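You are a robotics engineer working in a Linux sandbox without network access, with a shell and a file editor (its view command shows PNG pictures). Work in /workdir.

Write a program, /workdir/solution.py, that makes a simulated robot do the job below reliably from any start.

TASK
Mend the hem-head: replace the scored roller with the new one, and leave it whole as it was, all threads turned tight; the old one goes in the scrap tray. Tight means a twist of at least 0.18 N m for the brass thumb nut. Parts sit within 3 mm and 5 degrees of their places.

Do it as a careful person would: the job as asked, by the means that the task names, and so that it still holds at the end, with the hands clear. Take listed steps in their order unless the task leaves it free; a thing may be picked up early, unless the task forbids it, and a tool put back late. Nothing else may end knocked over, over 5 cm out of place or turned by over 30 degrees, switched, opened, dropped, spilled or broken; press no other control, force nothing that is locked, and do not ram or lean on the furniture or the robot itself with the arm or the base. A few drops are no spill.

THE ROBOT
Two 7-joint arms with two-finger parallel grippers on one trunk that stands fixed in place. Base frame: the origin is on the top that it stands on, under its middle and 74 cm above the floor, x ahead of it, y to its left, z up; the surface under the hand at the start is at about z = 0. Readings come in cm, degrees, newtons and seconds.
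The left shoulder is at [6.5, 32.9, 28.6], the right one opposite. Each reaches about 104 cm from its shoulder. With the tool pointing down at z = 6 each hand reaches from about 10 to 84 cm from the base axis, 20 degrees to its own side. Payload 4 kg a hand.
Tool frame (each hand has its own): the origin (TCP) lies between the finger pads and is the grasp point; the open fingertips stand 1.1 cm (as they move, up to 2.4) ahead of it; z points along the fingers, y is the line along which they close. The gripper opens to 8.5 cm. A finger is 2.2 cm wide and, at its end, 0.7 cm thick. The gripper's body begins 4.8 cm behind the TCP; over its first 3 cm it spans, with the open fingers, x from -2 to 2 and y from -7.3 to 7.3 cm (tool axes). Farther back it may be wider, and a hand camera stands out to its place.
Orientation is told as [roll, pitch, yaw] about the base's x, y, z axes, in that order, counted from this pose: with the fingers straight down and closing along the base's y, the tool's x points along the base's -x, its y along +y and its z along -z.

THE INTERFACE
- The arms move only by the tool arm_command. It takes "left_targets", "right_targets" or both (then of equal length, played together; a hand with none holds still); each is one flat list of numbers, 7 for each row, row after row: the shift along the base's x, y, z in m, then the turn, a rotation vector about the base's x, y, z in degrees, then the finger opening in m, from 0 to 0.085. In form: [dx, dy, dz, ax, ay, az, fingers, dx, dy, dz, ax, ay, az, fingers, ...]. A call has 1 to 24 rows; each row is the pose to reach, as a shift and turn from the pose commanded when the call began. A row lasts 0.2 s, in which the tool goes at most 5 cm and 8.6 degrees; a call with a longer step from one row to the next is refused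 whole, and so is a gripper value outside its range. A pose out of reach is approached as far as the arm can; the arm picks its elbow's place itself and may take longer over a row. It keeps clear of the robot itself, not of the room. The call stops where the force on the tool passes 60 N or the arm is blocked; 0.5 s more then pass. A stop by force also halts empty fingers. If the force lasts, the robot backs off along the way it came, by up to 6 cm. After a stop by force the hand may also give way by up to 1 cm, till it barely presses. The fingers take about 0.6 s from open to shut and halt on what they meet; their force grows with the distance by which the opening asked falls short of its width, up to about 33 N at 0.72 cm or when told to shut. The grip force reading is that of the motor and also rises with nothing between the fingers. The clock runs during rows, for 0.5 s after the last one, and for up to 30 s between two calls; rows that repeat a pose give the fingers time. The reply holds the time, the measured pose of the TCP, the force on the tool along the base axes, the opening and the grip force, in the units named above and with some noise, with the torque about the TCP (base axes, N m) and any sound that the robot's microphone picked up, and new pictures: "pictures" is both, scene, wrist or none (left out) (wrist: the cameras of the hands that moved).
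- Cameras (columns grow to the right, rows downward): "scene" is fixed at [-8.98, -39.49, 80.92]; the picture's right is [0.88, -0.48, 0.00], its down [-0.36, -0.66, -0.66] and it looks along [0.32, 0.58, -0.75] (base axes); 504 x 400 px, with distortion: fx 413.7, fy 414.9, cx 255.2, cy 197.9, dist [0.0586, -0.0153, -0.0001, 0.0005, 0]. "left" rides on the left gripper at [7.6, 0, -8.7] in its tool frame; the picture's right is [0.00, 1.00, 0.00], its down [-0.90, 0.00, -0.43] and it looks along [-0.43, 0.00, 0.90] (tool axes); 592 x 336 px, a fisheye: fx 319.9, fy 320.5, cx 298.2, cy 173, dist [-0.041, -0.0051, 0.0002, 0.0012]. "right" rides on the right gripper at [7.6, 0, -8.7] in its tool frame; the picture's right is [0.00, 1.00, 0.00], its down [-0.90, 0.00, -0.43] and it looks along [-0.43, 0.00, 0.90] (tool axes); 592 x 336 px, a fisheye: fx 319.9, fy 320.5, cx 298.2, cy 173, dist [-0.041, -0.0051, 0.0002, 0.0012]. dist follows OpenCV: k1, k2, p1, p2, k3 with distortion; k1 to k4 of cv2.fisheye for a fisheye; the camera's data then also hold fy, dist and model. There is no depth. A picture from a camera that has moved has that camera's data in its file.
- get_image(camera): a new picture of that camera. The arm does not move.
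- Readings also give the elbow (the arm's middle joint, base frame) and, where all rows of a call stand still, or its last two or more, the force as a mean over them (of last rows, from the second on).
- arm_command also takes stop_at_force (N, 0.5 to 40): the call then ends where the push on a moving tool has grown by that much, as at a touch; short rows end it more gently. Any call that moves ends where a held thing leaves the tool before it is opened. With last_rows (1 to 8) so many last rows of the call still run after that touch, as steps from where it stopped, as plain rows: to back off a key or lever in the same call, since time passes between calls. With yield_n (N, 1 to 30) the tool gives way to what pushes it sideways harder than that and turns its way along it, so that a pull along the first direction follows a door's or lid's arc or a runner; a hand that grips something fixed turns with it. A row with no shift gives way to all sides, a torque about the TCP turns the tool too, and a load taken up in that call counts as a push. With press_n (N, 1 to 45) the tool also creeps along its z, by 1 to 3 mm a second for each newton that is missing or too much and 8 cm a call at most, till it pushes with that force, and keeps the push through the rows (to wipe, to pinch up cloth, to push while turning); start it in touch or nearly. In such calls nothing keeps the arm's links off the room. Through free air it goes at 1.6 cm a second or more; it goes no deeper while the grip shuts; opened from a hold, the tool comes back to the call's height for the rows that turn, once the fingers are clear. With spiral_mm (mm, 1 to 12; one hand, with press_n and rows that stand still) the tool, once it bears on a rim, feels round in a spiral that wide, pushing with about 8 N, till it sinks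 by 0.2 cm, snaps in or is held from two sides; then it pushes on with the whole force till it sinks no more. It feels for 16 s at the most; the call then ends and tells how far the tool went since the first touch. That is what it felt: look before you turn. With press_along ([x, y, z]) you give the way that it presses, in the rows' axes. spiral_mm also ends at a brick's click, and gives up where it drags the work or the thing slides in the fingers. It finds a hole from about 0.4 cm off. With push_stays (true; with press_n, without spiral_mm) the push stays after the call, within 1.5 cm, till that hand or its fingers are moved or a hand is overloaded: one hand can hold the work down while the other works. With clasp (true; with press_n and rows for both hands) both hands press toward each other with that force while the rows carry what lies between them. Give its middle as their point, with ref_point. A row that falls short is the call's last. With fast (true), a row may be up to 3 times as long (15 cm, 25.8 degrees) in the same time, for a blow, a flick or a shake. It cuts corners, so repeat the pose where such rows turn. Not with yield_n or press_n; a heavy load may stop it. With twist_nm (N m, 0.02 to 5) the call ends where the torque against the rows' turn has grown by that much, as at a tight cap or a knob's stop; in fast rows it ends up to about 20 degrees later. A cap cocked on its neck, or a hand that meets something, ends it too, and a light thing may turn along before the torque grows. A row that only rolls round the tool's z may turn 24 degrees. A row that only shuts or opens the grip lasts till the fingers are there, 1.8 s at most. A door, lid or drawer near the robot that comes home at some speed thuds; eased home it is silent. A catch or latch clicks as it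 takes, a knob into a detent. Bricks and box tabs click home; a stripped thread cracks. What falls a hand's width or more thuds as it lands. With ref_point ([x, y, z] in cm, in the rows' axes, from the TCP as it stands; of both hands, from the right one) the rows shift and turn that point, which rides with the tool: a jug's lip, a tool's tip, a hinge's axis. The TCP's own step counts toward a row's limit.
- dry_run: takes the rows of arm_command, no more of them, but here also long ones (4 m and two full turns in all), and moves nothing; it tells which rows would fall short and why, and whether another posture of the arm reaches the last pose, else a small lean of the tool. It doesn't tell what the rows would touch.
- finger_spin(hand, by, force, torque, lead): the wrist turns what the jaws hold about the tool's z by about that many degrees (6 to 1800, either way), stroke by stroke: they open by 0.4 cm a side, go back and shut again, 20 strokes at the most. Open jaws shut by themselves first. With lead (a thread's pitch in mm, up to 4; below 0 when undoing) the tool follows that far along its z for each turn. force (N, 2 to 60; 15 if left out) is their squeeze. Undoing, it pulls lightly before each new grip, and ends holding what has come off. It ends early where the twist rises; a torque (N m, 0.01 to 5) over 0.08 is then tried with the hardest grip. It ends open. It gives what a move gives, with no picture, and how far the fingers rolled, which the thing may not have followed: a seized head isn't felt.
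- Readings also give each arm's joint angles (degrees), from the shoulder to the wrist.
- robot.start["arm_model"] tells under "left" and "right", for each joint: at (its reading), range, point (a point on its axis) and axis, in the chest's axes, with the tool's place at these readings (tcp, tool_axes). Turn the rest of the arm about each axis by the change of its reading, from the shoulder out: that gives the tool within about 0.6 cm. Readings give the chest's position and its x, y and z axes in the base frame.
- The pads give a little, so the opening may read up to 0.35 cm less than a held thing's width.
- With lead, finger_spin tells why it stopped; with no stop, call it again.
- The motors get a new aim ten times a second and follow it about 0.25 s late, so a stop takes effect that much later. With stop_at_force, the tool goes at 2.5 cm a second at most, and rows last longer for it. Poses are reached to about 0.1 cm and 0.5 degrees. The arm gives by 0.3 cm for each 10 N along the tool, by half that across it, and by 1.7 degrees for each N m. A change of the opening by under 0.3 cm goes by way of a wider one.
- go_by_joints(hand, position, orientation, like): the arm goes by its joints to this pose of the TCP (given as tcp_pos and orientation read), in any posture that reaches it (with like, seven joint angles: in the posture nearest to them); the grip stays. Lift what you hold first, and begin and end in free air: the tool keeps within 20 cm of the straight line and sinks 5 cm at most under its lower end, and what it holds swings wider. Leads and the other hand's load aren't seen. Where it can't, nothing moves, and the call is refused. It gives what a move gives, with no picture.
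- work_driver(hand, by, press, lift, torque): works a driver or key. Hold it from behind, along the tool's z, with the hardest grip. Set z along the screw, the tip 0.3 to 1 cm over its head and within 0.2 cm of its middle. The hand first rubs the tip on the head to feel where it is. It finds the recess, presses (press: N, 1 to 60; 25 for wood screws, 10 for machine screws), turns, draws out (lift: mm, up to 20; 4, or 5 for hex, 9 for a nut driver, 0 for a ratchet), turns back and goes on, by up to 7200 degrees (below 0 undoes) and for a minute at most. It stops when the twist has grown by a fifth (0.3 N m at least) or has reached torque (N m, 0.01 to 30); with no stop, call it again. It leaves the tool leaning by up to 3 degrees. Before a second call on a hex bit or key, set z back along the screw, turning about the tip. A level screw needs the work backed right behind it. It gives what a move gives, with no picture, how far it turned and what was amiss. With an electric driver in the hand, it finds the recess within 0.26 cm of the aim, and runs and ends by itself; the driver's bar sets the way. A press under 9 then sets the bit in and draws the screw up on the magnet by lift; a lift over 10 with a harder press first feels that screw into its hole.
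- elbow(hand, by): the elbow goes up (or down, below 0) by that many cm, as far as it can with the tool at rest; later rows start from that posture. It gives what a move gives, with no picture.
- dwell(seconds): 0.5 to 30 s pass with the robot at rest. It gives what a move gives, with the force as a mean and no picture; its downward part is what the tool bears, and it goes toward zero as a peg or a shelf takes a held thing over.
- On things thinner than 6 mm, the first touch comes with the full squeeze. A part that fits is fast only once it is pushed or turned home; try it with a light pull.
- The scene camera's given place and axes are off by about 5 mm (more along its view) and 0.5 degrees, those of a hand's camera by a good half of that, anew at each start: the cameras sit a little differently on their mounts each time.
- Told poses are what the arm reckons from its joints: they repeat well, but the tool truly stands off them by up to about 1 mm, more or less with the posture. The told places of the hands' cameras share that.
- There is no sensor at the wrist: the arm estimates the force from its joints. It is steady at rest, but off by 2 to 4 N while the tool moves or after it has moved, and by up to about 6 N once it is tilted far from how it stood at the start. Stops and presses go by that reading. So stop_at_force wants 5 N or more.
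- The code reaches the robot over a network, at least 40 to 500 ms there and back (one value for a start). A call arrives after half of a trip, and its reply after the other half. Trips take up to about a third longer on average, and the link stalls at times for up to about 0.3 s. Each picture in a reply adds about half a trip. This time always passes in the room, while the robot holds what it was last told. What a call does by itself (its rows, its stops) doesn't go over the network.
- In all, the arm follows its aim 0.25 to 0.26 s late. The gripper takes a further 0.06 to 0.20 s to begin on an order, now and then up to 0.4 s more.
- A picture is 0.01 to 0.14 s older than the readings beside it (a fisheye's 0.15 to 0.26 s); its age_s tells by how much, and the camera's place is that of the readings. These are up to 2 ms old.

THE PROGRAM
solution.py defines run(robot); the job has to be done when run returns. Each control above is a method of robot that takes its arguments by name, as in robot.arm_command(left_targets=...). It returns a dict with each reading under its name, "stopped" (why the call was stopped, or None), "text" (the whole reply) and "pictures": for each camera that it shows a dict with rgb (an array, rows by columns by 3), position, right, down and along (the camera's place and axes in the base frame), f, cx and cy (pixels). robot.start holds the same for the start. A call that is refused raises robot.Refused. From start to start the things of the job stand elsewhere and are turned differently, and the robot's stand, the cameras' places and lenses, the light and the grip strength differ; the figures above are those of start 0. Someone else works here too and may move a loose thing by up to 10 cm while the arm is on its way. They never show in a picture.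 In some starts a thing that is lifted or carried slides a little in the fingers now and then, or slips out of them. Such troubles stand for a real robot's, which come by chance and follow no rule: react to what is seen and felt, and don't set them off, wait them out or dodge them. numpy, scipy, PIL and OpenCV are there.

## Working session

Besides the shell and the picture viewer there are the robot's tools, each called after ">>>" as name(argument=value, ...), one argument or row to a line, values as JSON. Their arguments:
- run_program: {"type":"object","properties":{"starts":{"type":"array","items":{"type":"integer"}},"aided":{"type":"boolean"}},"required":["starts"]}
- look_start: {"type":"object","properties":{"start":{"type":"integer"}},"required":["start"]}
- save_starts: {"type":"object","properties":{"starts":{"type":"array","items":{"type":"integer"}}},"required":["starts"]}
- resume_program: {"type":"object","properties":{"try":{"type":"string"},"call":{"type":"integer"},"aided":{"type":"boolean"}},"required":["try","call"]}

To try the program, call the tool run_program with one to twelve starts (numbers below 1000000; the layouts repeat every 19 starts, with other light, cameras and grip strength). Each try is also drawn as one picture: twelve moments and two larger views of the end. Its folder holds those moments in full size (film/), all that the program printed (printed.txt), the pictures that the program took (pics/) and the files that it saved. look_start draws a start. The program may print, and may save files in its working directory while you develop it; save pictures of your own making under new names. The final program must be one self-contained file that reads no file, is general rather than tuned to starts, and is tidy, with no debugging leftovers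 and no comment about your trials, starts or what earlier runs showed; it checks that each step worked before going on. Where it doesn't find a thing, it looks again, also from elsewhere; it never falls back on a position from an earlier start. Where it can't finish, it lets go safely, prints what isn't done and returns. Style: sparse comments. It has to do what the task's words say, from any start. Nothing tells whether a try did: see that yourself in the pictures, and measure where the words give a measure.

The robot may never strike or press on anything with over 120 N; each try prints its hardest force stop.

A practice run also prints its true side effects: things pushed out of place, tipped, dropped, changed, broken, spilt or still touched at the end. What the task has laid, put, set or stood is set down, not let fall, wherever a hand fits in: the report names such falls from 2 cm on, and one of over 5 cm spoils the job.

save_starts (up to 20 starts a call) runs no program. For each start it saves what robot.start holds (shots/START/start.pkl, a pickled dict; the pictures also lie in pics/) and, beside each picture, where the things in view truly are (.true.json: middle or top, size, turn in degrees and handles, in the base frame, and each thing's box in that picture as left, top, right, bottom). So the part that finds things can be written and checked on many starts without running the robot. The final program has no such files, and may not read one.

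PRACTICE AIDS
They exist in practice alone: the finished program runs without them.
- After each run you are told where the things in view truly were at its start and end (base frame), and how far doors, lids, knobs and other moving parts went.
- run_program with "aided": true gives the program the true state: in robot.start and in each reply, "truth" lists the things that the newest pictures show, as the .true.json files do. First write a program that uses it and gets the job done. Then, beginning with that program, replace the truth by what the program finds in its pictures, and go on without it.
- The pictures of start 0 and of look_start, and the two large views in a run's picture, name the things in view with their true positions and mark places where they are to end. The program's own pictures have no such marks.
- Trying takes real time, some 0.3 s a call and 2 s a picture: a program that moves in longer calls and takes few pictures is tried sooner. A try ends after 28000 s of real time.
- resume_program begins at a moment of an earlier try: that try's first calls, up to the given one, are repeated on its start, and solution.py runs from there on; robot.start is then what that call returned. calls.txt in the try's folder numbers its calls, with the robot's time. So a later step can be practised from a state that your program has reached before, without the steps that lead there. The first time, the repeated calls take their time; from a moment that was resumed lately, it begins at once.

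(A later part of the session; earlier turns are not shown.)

```bash
cd /workdir && ls && ls runs | tail -8 && wc -l src/*.py && cat src/a_head.py src/b_parts.py
```

```text
__pycache__
dev
m0.png
m1.png
pics
runs
shots
solution.py
src
src_v1
start0
017_start6
018_start4
019_start4
020_start11
020_start17
020_start2
020_start4
020_start6
  116 src/a_head.py
  191 src/b_parts.py
  178 src/c_vision.py
  234 src/d_bench.py
  136 src/e_arm.py
  442 src/f_job.py
   66 src/z_dev.py
 1363 total
"""Replace the scored roller of the hem-head. Lengths in cm, angles in degrees, base frame."""
from contextlib import suppress
from dataclasses import dataclass
from itertools import islice, product

import cv2
import numpy as np
from scipy import ndimage
from scipy.optimize import least_squares
from scipy.spatial.transform import Rotation

UP = np.array([0.0, 0.0, 1.0])
ORIGIN = np.zeros(3)

SHOULDER = np.array([6.0, -33.0, 28.6])
COLUMNS = np.array([(0.0, 0.0), (6.0, -33.0), (6.0, 33.0)])     # the trunk and the arms' bases
UPPER_ARM, FOREARM = 42.1, 31.4
EASY_JOINTS = (15, -10, 0, 30, -85, 20, -160), (100, 90, 0, 140, 85, 105, 160)
WRIST_RISE = 31.0           # from the TCP up to the wrist joint
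FOLDED = 25.2               # the wrist comes no nearer to the shoulder
STRETCHED = 72.0            # and gets no farther from it
EASY_YAW = -150.0           # the wrist turns freely by 80 degrees either way from here
STROKE = 110.0
STROKES = 30
YAWS = np.arange(-275, 0, 15)
TIPS = (-40, 73)            # how far the hand tips near the table, camera down and camera up
WIDE = 8.5
PLAY = 1.5                  # how much wider than a part the fingers open
PAD = 1.1                   # half the width of a finger
CROOKED = 8.0               # a part tilted by more than this is not level
HOVER = 6.0
HIGH = 33.0                 # above everything on the table
OUTLOOKS = ((28, 10, -10), (38, -26, -30), (32, -4, -90), (36, -12, -180), (25, 14, -180), (24, 22, -100))
REST, LEFT_REST = np.array([32.0, -10.0, HIGH]), np.array([21.0, 75.0, 38.0])
SLACK = np.array([0.4, 0.4, 0.6, 2, 2, 2])      # how far the hand may stand off the state that it holds
TRIES = 7

STUD_GAP = 7.2
STUD_TOP = 12.4
PLATE_TOP = 1.2
TRAY_FLOOR = 0.4
WASHER = (0, 0, 4.6)        # brass, fixed under the roller
PITCH = 0.125
THREAD = 0.72               # how far a nut travels on its thread
SNUG = 0.25                 # N m
TWISTS = (0.36, 0.3, 0.25)  # N m, the first that the grip can give

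# Red-green and green-blue log ratios relative to the table's, and their spreads.
TABLE = (-0.02, 0.0, 0.11, 0.065)
BRASS = (0.16, 0.56, 0.24, 0.36)
BRONZE = (0.25, 0.52, 0.24, 0.33)
BLUE = (-0.41, -0.61, 0.3, 0.33)
STEEL = (-0.03, -0.2, 0.15, 0.13)
RUST = (0.24, 0.13, 0.14, 0.16)
RED = (0.95, -0.08, 0.55, 0.3)
GREEN = (-0.105, -0.105, 0.035, 0.045)
GLARE = 258
OPPONENT = np.array([[1 / 3, 1, 0], [1 / 3, -1, 1], [1 / 3, 0, -1]], np.float32)


class Setback(Exception):
    """A step went wrong and may be tried again."""


# ---------------------------------------------------------------- geometry

def turn(*vector):
    return Rotation.from_rotvec(vector, degrees=True).as_matrix()


def wrap(angle, period=360):
    return (angle + period / 2) % period - period / 2


def length(v):
    return np.linalg.norm(v, axis=-1)


def first(pair):
    return pair[0]


def at_height(place, z):
    return np.array([place[0], place[1], z], float)


@dataclass
class Pose:
    place: np.ndarray
    axes: np.ndarray

    def __call__(self, points):
        return np.asarray(points) @ self.axes.T + self.place

    def __mul__(self, other):
        return Pose(self(other.place), self.axes @ other.axes)

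    def inverse(self):
        return Pose(-self.place @ self.axes, self.axes.T)

    def nudged(self, step):
        return self * Pose(np.asarray(step[:3], float), turn(*step[3:]))

    @property
    def yaw(self):
        return np.degrees(np.arctan2(self.axes[1, 0], self.axes[0, 0]))

    @property
    def tilt(self):
        return np.degrees(np.arccos(np.clip(self.axes[2, 2], -1, 1)))


def level(place, yaw=0.0):
    return Pose(np.array(place, float), turn(0, 0, yaw))


def hand_pose(state):
    """A state is x, y, z, lean about x and y, yaw. The hand's z is up, its y the closing line, its camera at -x."""
    return Pose(np.array(state[:3], float), turn(state[3], state[4], 0) @ turn(0, 0, state[5]))


def hand_state(pose):
    swing = Rotation.align_vectors([pose.axes[:, 2]], [UP])[0]
    yaw = Pose(pose.place, swing.as_matrix().T @ pose.axes).yaw
    return np.r_[pose.place, swing.as_rotvec(degrees=True)[:2], EASY_YAW + wrap(yaw - EASY_YAW)]


def wrist_offset(state):
    return hand_pose(state)(WRIST_RISE * UP) - SHOULDER


def posture(pose, shoulder=SHOULDER):
    """The joint angles for this pose of the hand, with the elbow straight up."""
    wrist = pose(WRIST_RISE * UP) - shoulder
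    bend = np.arccos(np.clip((wrist @ wrist - UPPER_ARM ** 2 - FOREARM ** 2) / (2 * UPPER_ARM * FOREARM), -1, 1))
    lift = np.arctan2(length(wrist[:2]), wrist[2]) - np.angle(UPPER_ARM + FOREARM * np.exp(1j * bend))
    pan, lift, bend = np.degrees([np.arctan2(wrist[1], wrist[0]), lift, bend])
    rest = (turn(0, 0, pan) @ turn(0, lift + bend, 0)).T @ pose.axes * [1, -1, -1]
    return np.r_[pan, lift, 0, bend, Rotation.from_matrix(rest).as_euler("ZYZ", degrees=True) * [-1, 1, -1]]


def strain(start, goal):
    """By how many degrees the joints leave their easy ranges on this way."""
    joints = np.unwrap([posture(hand_pose(state)) for state in np.linspace(start, goal, 5)], period=360, axis=0)[1:]
    return np.abs(joints - np.clip(joints, *EASY_JOINTS)).sum()


def reaching(place, yaw, tip=0.0, point=ORIGIN):
    """The state with this point of the hand at this place, leaning where the arm's reach calls for it."""
    out = at_height(place - SHOULDER, 0)
    axis = np.cross(UP, out / length(out))
    for lean in sorted(range(-60, 41), key=abs):
        state = np.r_[ORIGIN, (tip * turn(0, 0, yaw)[:, 1] + lean * axis)[:2], yaw]
        state[:3] = place - hand_pose(state)(point)
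        if FOLDED <= length(wrist_offset(state)) <= STRETCHED - 2:
            break
    return state


def backed(state, by):
    return np.r_[hand_pose(state)(by * UP), state[3:]]


def raised(state, by):
    return state + [0, 0, by, 0, 0, 0]


def fingertip(opening):
    """How far the fingertips stand ahead of the TCP."""
    return np.interp(opening, [0.5, 3.0, 4.3, 5.6, 7.0, 8.5], [2.43, 2.36, 2.22, 1.98, 1.63, 1.1])


def gripper_solids(opening):
    """Corner points of the fingers and their links, in the hand's frame."""
    y, z = opening / 2, -fingertip(opening)
    finger = [(y, z), (y + 0.8, z), (y + 1.7, z + 1), (y + 2.2, z + 4), (y, z + 4)]
    links = [(y, z + 4), (y + 3.2, z + 4.2), (y + 3.4, z + 6), (6.5, 8), (0, 8), (0, 4.8)]
    return [np.array([(x, side * a, b) for a, b in outline for x in (-half, 0, half)])
            for outline, half in ((finger, 1.15), (links, 2.0)) for side in (-1, 1)]


def hand_points(opening):
    camera = [(x, y, 6.5) for x in (-9.8, -7.6, -5.4) for y in (-2.2, 0, 2.2)]
    wrist = [(x, y, 15) for x in (-8.5, -3) for y in (-4.5, 0, 4.5)] + [(4.5, y, 9) for y in (-3, 0, 3)]
    forearm = [(x, y, z) for x, y in ((-5, 0), (5, 0), (0, -5), (0, 5)) for z in (16, 21, 26, WRIST_RISE)]
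    return np.concatenate([*gripper_solids(opening), camera, wrist, forearm])


def righting(slant):
    """The tip of the hand that brings a part held at this slant nearest to upright, and the tilt that remains."""
    tip = np.clip(-slant, *TIPS)
    return tip, abs(slant + tip)


# ---------------------------------------------------------------- parts
# An edge model has a row per sample: point, tangent and the normals of the two faces that meet there.

def ring(radius, z, face_a, face_b, count=48, x=0.0):
    """A circular edge; the faces' normals are given as (outward, upward)."""
    angle = np.linspace(0, 2 * np.pi, count, endpoint=False)
    out = np.column_stack([np.cos(angle), np.sin(angle), np.zeros(count)])
    faces = [a * out + b * UP for a, b in (face_a, face_b)]
    return np.stack([radius * out + [x, 0, z], np.cross(UP, out), *faces], axis=1)


def bore(radius, low, high, x=0.0):
    return [ring(radius, low, (0, -1), (0, -1), 24, x), ring(radius, high, (0, 1), (0, 1), 24, x)]


def turned(*profile):
    """The edges of a round body whose outer wall runs upward through these (radius, height) corners."""
    faces = [(0, -1), *(np.diff(profile, axis=0)[:, ::-1] * [1, -1]), (0, 1)]
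    return [ring(*corner, below, above) for corner, below, above in zip(profile, faces, faces[1:])]


def drum(radius, low, high, chamfer):
    return turned((radius - chamfer, low), (radius, low + chamfer), (radius, high - chamfer), (radius - chamfer, high))


def box(*size):
    half, unit = np.array(size) / 2, np.eye(3)
    return [np.array([[(s * unit[i] + a * unit[j] + b * unit[k] + UP) * half, unit[i], a * unit[j], b * unit[k]]
                      for s in np.linspace(-0.85, 0.85, count)])
            for i, j, k, count in ((0, 1, 2, 24), (1, 2, 0, 12), (2, 0, 1, 3)) for a in (-1, 1) for b in (-1, 1)]


@dataclass(eq=False)
class Part:
    """A part's frame has its origin in the middle of its foot."""
    name: str
    size: tuple
    colour: tuple
    edges: np.ndarray
    grip: float = 0.0       # height of the fingertips over the foot when it is held
    seat: float = 0.0       # height of the foot in the assembled head
    station: float = 0.0    # distance from the shaft toward the second stud
    rests: tuple = (0, 90)  # the tilts at which it can lie on a flat surface
    home: Pose = None       # where it belongs, as the camera sees it
    pose: Pose = None       # where it was last seen

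    def __post_init__(self):
        self.edges = np.concatenate(self.edges)
        self.length, self.width, self.height = self.size
        self.middle = self.height / 2 * UP
        self.round = self.length == self.width
        self.sided = 180 in self.rests
        self.threaded = self.colour == BRASS

    @property
    def on_head(self):
        return bool(self.pose and self.home) and self.on_stud(self.pose)

    @property
    def on_edge(self):
        return not self.round and abs(self.pose.axes[2, 1]) > 0.7

    def on_stud(self, pose):
        centred = length((pose.place - self.home.place)[:2]) < 0.5
        return centred and pose.tilt < CROOKED and self.seat - 0.5 < pose.place[2] < STUD_TOP

    def lowest(self, pose):
        return pose(self.edges[:, 0])[:, 2].min()

    def about(self, middle, axes):
        return Pose(middle - axes @ self.middle, axes)

    def slant(self, grasp):
        """How far it is turned from upright about the closing line, counted the way that is easier to undo."""
        angle = np.degrees(np.arctan2(grasp.axes[0, 2], grasp.axes[2, 2]))
        return wrap(angle + np.mean(TIPS), 360 if self.sided else 180) - np.mean(TIPS)

    def attitudes(self, tilts):
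        """A coarse set of the ways in which it may lie at these tilts."""
        yaws = range(0, 360, 45 if self.round else 90)
        return [turn(*tilt * turn(0, 0, yaw)[0]) for tilt in tilts for yaw in (yaws if tilt % 180 else [0])]

    def grasps(self):
        """Pairs of a cost and a state in which the pads lie on either side of the part."""
        middle, pads = self.pose(self.middle), (PAD - fingertip(self.width)) * UP
        along = self.pose.axes[:, 2 if self.round else 0]
        yaws = YAWS + wrap(np.degrees(np.arctan2(along[1], along[0])) - YAWS[0], 15)
        for yaw, tip in product(yaws, range(TIPS[0], 41, 10)):
            axes = hand_pose(reaching(middle, yaw, tip, pads)).axes
            z = max(self.lowest(self.pose) + self.grip + PAD * np.abs(axes[2]).sum(), middle[2])
            state = reaching(at_height(middle, z), yaw, tip, pads)
            grasp = hand_pose(state).inverse() * self.pose
            skew = length(grasp.axes[1, [2] if self.round else [0, 2]])
            regrasps = 6 * (grasp.tilt > CROOKED) + righting(self.slant(grasp))[1] / 15
            yield 25 * skew + regrasps + abs(tip) / 40, state


def make_parts():
    roller = drum(2.81, 0, 2, 0.145) + bore(0.65, 0.14, 1.86)
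    spacer = drum(1.3, 0, 1.2, 0.05) + bore(0.645, 0.09, 1.11)
    bevel = turned((2.46, 0), (2.52, 0.06), (2.52, 0.88), (1.62, 1.8)) + bore(0.66, 0.16, 1.64)
    bridge = box(10.4, 3.0, 1.2) + bore(0.47, 0, 1.2, STUD_GAP / 2) + bore(0.47, 0, 1.2, -STUD_GAP / 2)
    nut = turned((0.94, 0), (1.425, 0.78), (1.5, 0.855), (1.5, 1.725), (1.425, 1.8)) + bore(0.45, 0.02, 1.78)
    return (Part("scrap tray", (13, 11, 2.8), RED, box(13, 11, 2.8)),
            Part("scored roller", (5.6, 5.6, 2.0), RUST, roller, 0.9, 4.9),
            Part("new roller", (5.6, 5.6, 2.0), STEEL, roller, 0.9, 4.9),
            Part("spacer", (2.6, 2.6, 1.2), BRONZE, spacer, 0.22, 6.9),
            Part("bevelled roller", (5.0, 5.0, 1.8), STEEL, bevel, 0.15, 8.1, 0, (0, 90, 180)),
            Part("bridge", (10.4, 3.0, 1.2), BLUE, bridge, 0.22, 10.0, STUD_GAP / 2),
            Part("shaft nut", (3.0, 3.0, 1.8), BRASS, nut, 0.35, 11.2, 0, (0, 46, 90, 180)),
            Part("post nut", (3.0, 3.0, 1.8), BRASS, nut, 0.35, 11.2, STUD_GAP, (0, 46, 90, 180)))
```

```bash
cd /workdir && cat src/e_arm.py src/f_job.py
```

```text
# ---------------------------------------------------------------- the arm

def between(start, goal, step=4.5, degrees=8.2):
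    degrees /= 1 + max(length(start[3:5]), length(goal[3:5])) / 300
    count = int(max(length((goal - start)[:3]) / step, length((goal - start)[3:]) / degrees)) + 1
    return list(np.linspace(start, goal, count + 1)[1:])


class Arm:
    """The right arm. `state` follows the pose that it is told to hold, `pose` is the measured one."""

    def __init__(self, robot):
        self.robot = robot
        self.read(robot.start)
        self.state, self.opening = hand_state(self.pose), WIDE

    def read(self, reply):
        axes = Rotation.from_euler("xyz", reply["right_orientation"], degrees=True).as_matrix()
        self.pose = Pose(np.array(reply["right_tcp_pos"], float), axes)
        self.width, self.joints = reply["right_grip_width"], reply["right_joint angles"]
        self.stopped = reply["stopped"] or ""
        return reply

    def call(self, control, **arguments):
        try:
            return self.read(control(**arguments))
        except self.robot.Refused as refusal:
            raise Setback(f"a move was refused: {refusal}") from None

    def adopt(self, gain):
        self.state = self.state + gain * (hand_state(self.pose) - self.state)

    def rows(self, states):
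        start, targets = hand_pose(self.state), []
        for pose in map(hand_pose, states):
            spin = Rotation.from_matrix(pose.axes @ start.axes.T).as_rotvec(degrees=True)
            targets += [*(pose.place - start.place) / 100, *spin, self.opening / 100]
        return [float(target) for target in targets]

    def reaches(self, goal):
        above = [raised(state, 8) for state in np.linspace(self.state, goal, 8)]
        try:
            return "short" not in self.robot.dry_run(right_targets=self.rows([*above, goal]))["text"]
        except self.robot.Refused:
            return False

    def play(self, states, opening=None, **options):
        """One call through these states. Returns whether the stop that was asked for ended it."""
        gripping = self.opening == 0 and self.width > 0.5 and not opening
        self.opening = self.opening if opening is None else opening
        reply = self.call(self.robot.arm_command, right_targets=self.rows(states), **options)

        short = "out of reach" in reply["text"]
        if self.stopped or short:
            path = np.concatenate([np.linspace(a, b, 60) for a, b in zip([self.state, *states], states)])
            states = [path[length((path - hand_state(self.pose)) / SLACK).argmin()]]
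        self.state = np.array(states[-1], float)
        self.adopt(np.abs(hand_state(self.pose) - self.state) > SLACK)
        if "press_n" in options:
            self.adopt(np.array(["spiral_mm" in options] * 2 + [1, 0, 0, 0]))

        if gripping and self.width < 0.5:
            raise Setback("the part left the fingers")
        if short:
            raise Setback("a pose is out of reach")
        if self.stopped and not options:
            raise Setback(self.stopped)
        return bool(self.stopped)

    def glide(self, states, opening=None, **options):
        return any(self.play(states[k:k + 21], opening, **options) for k in range(0, len(states), 21))

    def follow(self, waypoints, opening=None):
        """Moves through free air."""
        self.glide([s for a, b in zip([self.state, *waypoints], waypoints) for s in between(a, b)], opening)
        self.adopt(0.25)

    def approach(self, goal, step, force):
        """Moves straight to this state. Returns whether it met something."""
        return self.glide(between(self.state, goal, step), stop_at_force=force)

    def feel(self, z, step, force=6):
        return self.approach(raised(self.state, z - self.state[2]), step, force)

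    def tug(self):
        """Pulls lightly on what the fingers hold and comes back. Returns whether it rose."""
        state, before = self.state, self.pose.place[2]
        self.feel(before + 0.45, 0.12)
        rose = self.pose.place[2] > before + 0.25
        self.play([state])
        return rose

    def grip(self, opening):
        self.play([self.state], opening)

    def roll(self, yaw, opening, goal, **options):
        """Sets the fingers, rolls the hand to this yaw and ends at the goal's place."""
        states = [self.state, *between(self.state, np.r_[self.state[:5], yaw], degrees=22), np.r_[goal[:5], yaw]]
        return self.play(states, opening, **options)

    def twist(self, torque):
        """Turns what is between the fingers clockwise. Returns whether that took this torque."""
        self.call(self.robot.finger_spin, hand="right", by=40, lead=10 * PITCH, force=30, torque=torque)
        self.adopt(1)
        self.opening = self.width
        return "torque asked for" in self.stopped

    def ease_elbow(self, beyond=28):
        if abs(self.joints[2]) > beyond:
            self.call(self.robot.elbow, hand="right", by=20)

    def untangle(self):
        """Brings the arm back to its usual posture if it has left that."""
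        if np.abs(posture(self.pose) - self.joints).max() > 80:
            with suppress(Setback):
                self.feel(HIGH, 2, 15)
            self.call(self.robot.go_by_joints, hand="right", position=REST.tolist(), orientation=[0, 0, EASY_YAW],
                      like=posture(level(REST, EASY_YAW)).tolist())
            self.adopt(1)

    def picture(self):
        self.call(self.robot.dwell, seconds=0.5)
        return self.robot.get_image(camera="right")["pictures"]["right"]


def stow_left_hand(robot):
    """Moves the left arm up and out to its own side, with its elbow straight up."""
    shift = np.r_[LEFT_REST - robot.start["left_tcp_pos"], 0, 0, 0]
    rise = raised(np.zeros(6), max(shift[2], 0))
    rows = between(np.zeros(6), rise) + between(rise, shift)
    robot.arm_command(left_targets=[float(v) for row in rows for v in (*row / 100, WIDE / 100)])
    joints = posture(level(LEFT_REST), SHOULDER * [1, -1, 1]) * [-1, 1, -1, 1, -1, 1, -1]
    with suppress(robot.Refused):
        robot.go_by_joints(hand="left", position=LEFT_REST.tolist(), orientation=[0, 0, 0], like=joints.tolist())


# ---------------------------------------------------------------- the job

class Job:
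    def __init__(self, robot):
        self.arm = Arm(robot)
        self.parts = make_parts()
        self.tray, self.scored, self.new, self.spacer, self.bevel, self.bridge, *self.nuts = self.parts
        self.bench = Bench(self.parts)
        self.mount = np.zeros(6)
        self.lost = None
        self.misses = []                # grasps that have just failed
        self.held = self.grasp = None   # the part in the fingers and its pose in the hand's frame

    # looking

    def look(self):
        picture = self.arm.picture()
        return View(picture, self.mount, [self.arm.pose(solid) for solid in gripper_solids(self.arm.width)])

    def look_past(self):
        """A view of the bench, without what the hand holds."""
        view = self.look()
        if self.held:
            view.hide((self.arm.pose * self.grasp)(self.held.edges[:, 0]))
        return view

    def look_from(self, state):
        opening = None if self.held else WIDE
        self.travel(np.maximum(state, self.route(state, opening)[-2]), opening)
        return self.look_past()

    def look_round(self, states):
        """Views from those of these states that the arm gets to."""
        views = []
        for state in states:
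            with suppress(Setback):
                views.append(self.look_from(state))
        return views

    def survey(self):
        bench = self.bench
        model = np.concatenate([part.edges + np.outer([1, 0, 0, 0], [part.station, 0, part.seat])
                                for part in (self.bridge, *self.nuts)])
        views = []
        for x, y, yaw in OUTLOOKS:
            above = raised(self.arm.state, max(HIGH - self.arm.state[2], 0))
            self.arm.follow([above, reaching(np.array([x, y, HIGH]), yaw)], WIDE)
            views.append(self.look())
            if len(views) >= 5:
                bench.learn_tint(views)
                bench.head = next(filter(None, (bench.find_head([v], self.bridge, model) for v in views[::-1])), None)
                if bench.head:
                    break
        else:
            raise Setback("the hem-head was not found")

        close = []
        for z, yaw in ((22, -180), (17, -235), (17, -185), (17, -135), (17, -82)):
            self.arm.follow([reaching(bench.head((STUD_GAP / 2, 0, z)), yaw)])
            if not close:
                self.arm.ease_elbow()
            close.append(self.look())
        quality, head, mount = calibrate(close, model, bench.head)
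        if quality < 0.4:
            raise Setback("the hem-head was not seen clearly")
        bench.head, self.mount = head, mount
        for view in views:
            view.camera = view.told.nudged(mount)
        for part in self.parts[1:]:
            part.home = head * level((part.station, 0, part.seat))
            part.pose = None if part is self.new else part.home
        bench.observe(views)
        self.spot(self.tray, views)
        bench.map_leaflet(views)
        self.spot(self.new, views)
        for part in (self.tray, self.new):
            if not part.pose:
                self.search(part)

    def spot(self, part, views, near=None):
        quality, pose = self.bench.find(views, part, near)
        if quality > 0.4:
            part.pose = pose
        return quality > 0.4

    def inspect(self, part, place):
        """Looks for a thing from three sides of this place, then closer. Returns whether it was found."""
        bench = self.bench
        for z, span, needed in ((20, 18, 0.35), (12, 4, 0.45)):
            z = max(z, bench.lookup(ndimage.maximum_filter(bench.heights(part), 29), place) + 4)
            yaws = sorted((-75, -160, -245), reverse=bool(self.arm.state[5] > -160))
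            views = self.look_round([reaching(at_height(place, z), yaw) for yaw in yaws])
            if len(views) < 2:
                return False
            if part is self.tray:
                return self.spot(part, views, place)
            quality, pose = bench.find_fallen(views, part, place, span)
            place = pose(part.middle)
            if quality < needed:
                return False
        part.pose = pose
        return True

    def search(self, part):
        """Looks round the place where a thing was last seen, then over the whole table."""
        bench, self.lost = self.bench, part
        self.arm.untangle()
        if not (part.pose and self.inspect(part, part.pose(part.middle))):
            views = self.look_round([reaching(np.array([x, y, HIGH]), yaw) for x, y, yaw in OUTLOOKS])
            quality, flat = max((bench.find([view], part) for view in views), key=first)
            guesses = [flat] * bool(quality > 0.5) + list(islice(bench.blobs(views, part, bench.LOW, bench.HIGH, 4), 4))
            if not any(self.inspect(part, guess.place) for guess in guesses):
                raise Setback(f"the {part.name} was not found")
        self.lost = None

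    def confirm(self, part):
        """Checks that a part is where it is thought to be, and refines that."""
        sway = 3 * (abs(wrap(part.pose.tilt, 180)) > CROOKED)
        freedom = (0.3, 0.3, 0, sway, sway, sway if part.round else 2)
        quality, pose = fit([self.look()], part.edges, part.pose, freedom)
        if quality < 0.35:
            self.lost = part
            raise Setback(f"the {part.name} is not where it should be")
        part.pose = pose
        return quality

    def regard(self):
        """Measures how the held part sits in the fingers. Returns whether it sits level."""
        view, part, expected = self.look(), self.held, self.arm.pose * self.grasp
        if self.arm.width < part.width - 0.5:
            raise Setback(f"the {part.name} left the fingers")
        freedom = (0.3, 0.1, 0.2, 0.3, 5, 0 if part.round else 0.5)
        quality, pose = fit([view], part.edges, expected, freedom, axes=self.arm.pose.axes)
        if quality < 0.6:
            for x, z, pitch in product((-0.6, 0, 0.6), (0, -0.5), (-30, -15, 0, 15, 30)):
                guess = expected.nudged((x, 0, z, 0, pitch, 0))
                other = fit([view], part.edges, guess, freedom, (10, 6, 4, 2, 2), self.arm.pose.axes)
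                quality, pose = max((quality, pose), other, key=first)
        self.quality = quality
        if quality > 0.4:
            self.grasp = self.arm.pose.inverse() * pose
        return quality > 0.4 and self.grasp.tilt < CROOKED

    # moving

    def outline(self, opening=None):
        """Points of the hand and of what it holds."""
        load = [self.grasp(self.held.edges[::3, 0])] if self.held else []
        return np.concatenate([hand_points(max(self.arm.width, opening or 0)), *load])

    def route(self, goal, opening):
        return self.bench.route(self.arm.state, goal, self.outline(opening), self.held)

    def travel(self, goal, opening=None):
        self.arm.follow(self.route(goal, opening), opening)
        self.arm.ease_elbow()

    def choose(self, options, part):
        for state in self.bench.ranked(self.arm.state, options, part)[:25]:
            if self.arm.reaches(state):
                return state
        raise Setback(f"the place for the {part.name} is out of reach")

    def head_yaw(self, part):
        """The hand's yaw for work on the head, with the camera clear of the post."""
        return EASY_YAW if part.round else EASY_YAW + wrap(part.home.yaw - EASY_YAW, 180)

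    def grasp_state(self, part):
        if part.on_head:
            return reaching(part.pose((part.grip + fingertip(part.width)) * UP), self.head_yaw(part))
        options = [(cost + 4 * sum(length((state - miss) / SLACK) < 11 for miss in self.misses), state)
                   for cost, state in part.grasps()]
        return self.choose(options, part)

    def holding_at(self, place, yaw):
        """The state that has the held part stand level with its foot at this place."""
        return hand_state(level(place, yaw) * self.grasp.inverse())

    def setting_down(self, spot, yaw):
        """The state that has the held part touch down at this spot, as upright as the hand can get it."""
        middle = self.held.middle
        state = reaching(spot + middle, yaw, righting(self.held.slant(self.grasp))[0], self.grasp(middle))
        return raised(state, spot[2] - hand_pose(state)(self.outline())[:, 2].min())

    def hover(self, part):
        """Goes above a loose part until it is seen there."""
        for _ in range(5):
            if not self.bench.stands(part):
                return
            expected = part.pose.place
            self.travel(backed(self.grasp_state(part), HOVER), min(part.width + 2 * PLAY, WIDE))
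            view = self.look()
            if not self.spot(part, [view], expected):
                return self.search(part)
            if length(part.pose.place - expected) < 1.5:
                self.bench.observe([view], part.pose.place, 9)
                return
        raise Setback(f"the {part.name} does not stay in view")

    def lower(self, z, beyond=0.6):
        """Lowers the hand until it is stopped, expected at this height. Returns how far above it that was."""
        arm = self.arm
        for _ in range(4):
            before = arm.state[2]
            if not (before > z + 0.8 and arm.feel(z + 0.5, 0.4)) and not arm.feel(z - beyond, 0.15):
                break
            if arm.state[2] < z + 0.2 or arm.state[2] > before - 0.15:
                break
        return arm.pose.place[2] - z

    def seize(self, part):
        """Closes the fingers on a part, wherever it is."""
        self.hover(part)
        state = self.grasp_state(part)
        self.misses.append(state)
        self.travel(backed(state, part.height + 1 + part.width / 2 * (part.pose.tilt > CROOKED)), part.width + PLAY)
        if self.arm.approach(state, 0.45, 8) and self.arm.approach(state, 0.2, 8):
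            raise Setback(f"the fingers do not get round the {part.name}")
        if part.on_edge:
            self.topple(part)
        untouched = part.pose is part.home
        self.confirm(part)
        if untouched:
            part.home = part.pose
        self.arm.grip(0)
        if abs(self.arm.width - part.width) > 0.25:
            raise Setback(f"the fingers did not close on the {part.name}")
        self.misses.clear()

    def topple(self, part):
        """Pushes the part between the open fingers over."""
        state, self.lost = raised(self.arm.state, part.width / 2), part
        self.arm.follow([state])
        self.arm.approach(np.r_[hand_pose(state)((0, part.width + 0.5, 0)), state[3:]], 0.4, 6)
        raise Setback(f"the {part.name} stood on its edge")

    def take(self, part):
        if self.held is part:
            return
        self.seize(part)
        if part.threaded and part.on_head:
            self.unscrew(part)
        seen = self.arm.pose.inverse() * part.pose
        self.held, self.grasp = part, part.about(seen(part.middle) * [1, 0, 1], turn(0, part.slant(seen), 0))
        if part.on_head:
            self.lift_off()

    def lift_off(self):
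        free = STUD_TOP + 0.5 - self.grasp.place[2]
        if self.arm.feel(free, 0.45, 10) and self.arm.feel(free, 0.2, 14):
            raise Setback(f"the {self.held.name} does not come off")

    def release(self, z):
        """Lets go of the part, which rests at this height, and sees how it lies."""
        part, pose = self.held, self.arm.pose * self.grasp
        tumbles = pose.tilt > 25
        part.pose = pose if tumbles else level(at_height(pose(part.middle), z), pose.yaw)
        self.held = None
        self.arm.grip(part.width + PLAY)
        self.arm.follow([backed(self.arm.state, part.width + 1 if tumbles else part.height + 1)])
        if tumbles:
            self.search(part)
        else:
            self.confirm(part)

    # threads

    def stroke(self, nut, way, **options):
        """Takes a new grip on a nut and turns it, counterclockwise for way 1. Returns whether it was stopped."""
        arm, rise = self.arm, way * PITCH * STROKE / 360
        arm.roll(EASY_YAW - way * STROKE / 2, nut.width + 0.9, self.grasp_state(nut))
        nut.pose = nut.home * level(np.clip(nut.pose.place[2] + rise - nut.seat, 0, THREAD) * UP)
        return arm.roll(EASY_YAW + way * STROKE / 2, 0, self.grasp_state(nut), **options)

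    def unscrew(self, nut):
        for _ in range(STROKES):
            self.stroke(nut, 1)
            if nut.pose.place[2] > nut.seat + THREAD - 0.01 and self.arm.tug():
                return
        raise Setback(f"the {nut.name} does not come off its thread")

    def start_thread(self, nut):
        for _ in range(6):
            self.stroke(nut, -1, press_n=4, twist_nm=0.3)
            if not self.arm.tug():
                return
            nut.pose = nut.home * level(THREAD * UP)
        raise Setback(f"the {nut.name} does not catch its thread")

    def twist(self, nut, torque):
        self.arm.roll(EASY_YAW, nut.width + PLAY, self.grasp_state(nut))
        return self.arm.twist(torque)

    def seated(self, nut):
        view = self.look()
        guesses = [nut.home * level(z * UP) for z in np.linspace(0, THREAD, 4)]
        nut.pose = max((fit([view], nut.edges, guess, (0.03, 0.03, 0.3, 0, 0, 0)) for guess in guesses), key=first)[1]
        return nut.pose.place[2] < nut.seat + 0.2

    def fasten(self, nut):
        self.seize(nut)
        self.start_thread(nut)
        for _ in range(STROKES):
            snug = self.stroke(nut, -1, twist_nm=SNUG) and self.twist(nut, SNUG)
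            if snug and any(self.twist(nut, torque) for torque in TWISTS) and self.seated(nut):
                return self.arm.follow([raised(self.arm.state, nut.height + 1)])
        raise Setback(f"the {nut.name} does not get tight")

    # steps

    def lay_aside(self, part):
        bench = self.bench
        self.take(part)
        for _ in range(5):
            spots = bench.free_spots(part, self.grasp.tilt > 35)
            state = self.choose([(cost, self.setting_down(spot, yaw)) for cost, spot in spots for yaw in YAWS], part)
            spot = at_height((hand_pose(state) * self.grasp)(part.middle), 0)
            self.travel(raised(state, HOVER))
            bench.observe([self.look_past()], spot, part.length / 2 + 3)
            if bench.lookup(bench.room_for(part), spot) > -1.2:
                break
        if self.grasp.tilt < CROOKED:
            self.regard()
        state = self.setting_down(spot, state[5])
        self.travel(raised(state, 3))
        if abs(self.lower(state[2], 1.8)) > 1.4:
            raise Setback(f"the {part.name} did not come to stand on the table")
        self.release(0)

    def take_level(self, part):
        """Takes a part, setting it down and taking it anew until it is upright in the fingers."""
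        for _ in range(TRIES):
            self.take(part)
            if self.grasp.tilt < CROOKED:
                return
            self.lay_aside(part)
        raise Setback(f"the {part.name} could not be turned upright")

    def in_tray(self, part):
        inside = footprint(self.tray, self.tray.pose, part.pose(part.middle), -1.5)
        return part is not self.held and inside and part.lowest(part.pose) < 1

    def scrap(self, part):
        if self.in_tray(part):
            return
        self.take_level(part)
        tray = self.tray
        for _ in range(5):
            expected = tray.pose.place
            state = self.choose([(0, self.setting_down(tray.pose(TRAY_FLOOR * UP), yaw)) for yaw in YAWS], part)
            self.travel(raised(state, HOVER + 2))
            if not self.spot(tray, [self.look_past()], expected):
                self.search(tray)
            elif length(tray.pose.place - expected) < 0.6:
                break
        self.travel(raised(state, 4))
        if self.lower(state[2], 1.2) > 1.4:
            raise Setback(f"the {part.name} did not reach the floor of the tray")
        self.release(TRAY_FLOOR)

    def slide_on(self, seat, yaw):
        """Lowers the held part over its stud, feeling round where it sticks. Returns whether it reached its seat."""
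        self.arm.follow([self.holding_at(at_height(seat, STUD_TOP + 0.6), yaw)])
        down = self.holding_at(seat, yaw)[2]
        gap = self.lower(down)
        for _ in range(2):
            if gap > 0.25:
                self.arm.play([self.arm.state] * 2, press_n=6, spiral_mm=3)
                gap = self.lower(down)
        return gap < 0.25

    def refit(self, part):
        self.take_level(part)
        seat, yaw = part.home(part.threaded * THREAD * UP), self.head_yaw(part)
        self.travel(self.holding_at(at_height(seat, STUD_TOP + 1.5), yaw))
        if not (self.regard() and self.slide_on(seat, yaw)):
            self.lift_off()
            self.lay_aside(part)
            raise Setback(f"the {part.name} did not go onto its seat")
        self.release(seat[2])

    def secure(self, nut):
        if nut is self.held or not nut.on_head:
            self.refit(nut)
        self.fasten(nut)

    def recover(self):
        arm = self.arm
        if self.held and arm.width < self.held.width - 0.5:
            self.lost, self.held = self.held, None
            self.lost.pose = level(at_height(arm.pose.place, 0))
        if not self.held:
            arm.grip(min(arm.width + PLAY, WIDE) if arm.opening < arm.width or arm.width < 1 else arm.opening)
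        with suppress(Setback):
            arm.approach(backed(arm.state, 3), 0.5, 15)
        arm.untangle()
        if self.lost:
            self.search(self.lost)

    def attempt(self, step, *arguments):
        for count in range(1, TRIES + 1):
            try:
                if count > 1:
                    self.recover()
                return step(*arguments)
            except Setback as setback:
                if count == TRIES:
                    raise
                print(f"Trying again: {setback}.")

    def mend(self):
        kept = [self.spacer, self.bevel, self.bridge]
        self.attempt(self.survey)
        for part in [*kept, *self.nuts][::-1]:
            self.attempt(self.lay_aside, part)
        self.attempt(self.scrap, self.scored)
        self.new.home = self.scored.home
        for part in (self.new, *kept):
            self.attempt(self.refit, part)
        for nut in self.nuts:
            self.attempt(self.secure, nut)

    def retire(self):
        """Sets down what is still in the fingers and moves the hand clear."""
        self.lost = None
        if self.held:
            self.lay_aside(self.held)
        if self.bench.head:
            self.travel(reaching(REST, EASY_YAW), WIDE)


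def run(robot):
    job = Job(robot)
    stow_left_hand(robot)
    try:
        job.mend()
    except Setback as setback:
        print(f"Not done: {setback}.")
    try:
        job.attempt(job.retire)
    except Setback as setback:
        print(f"The hand is not clear: {setback}.")
```

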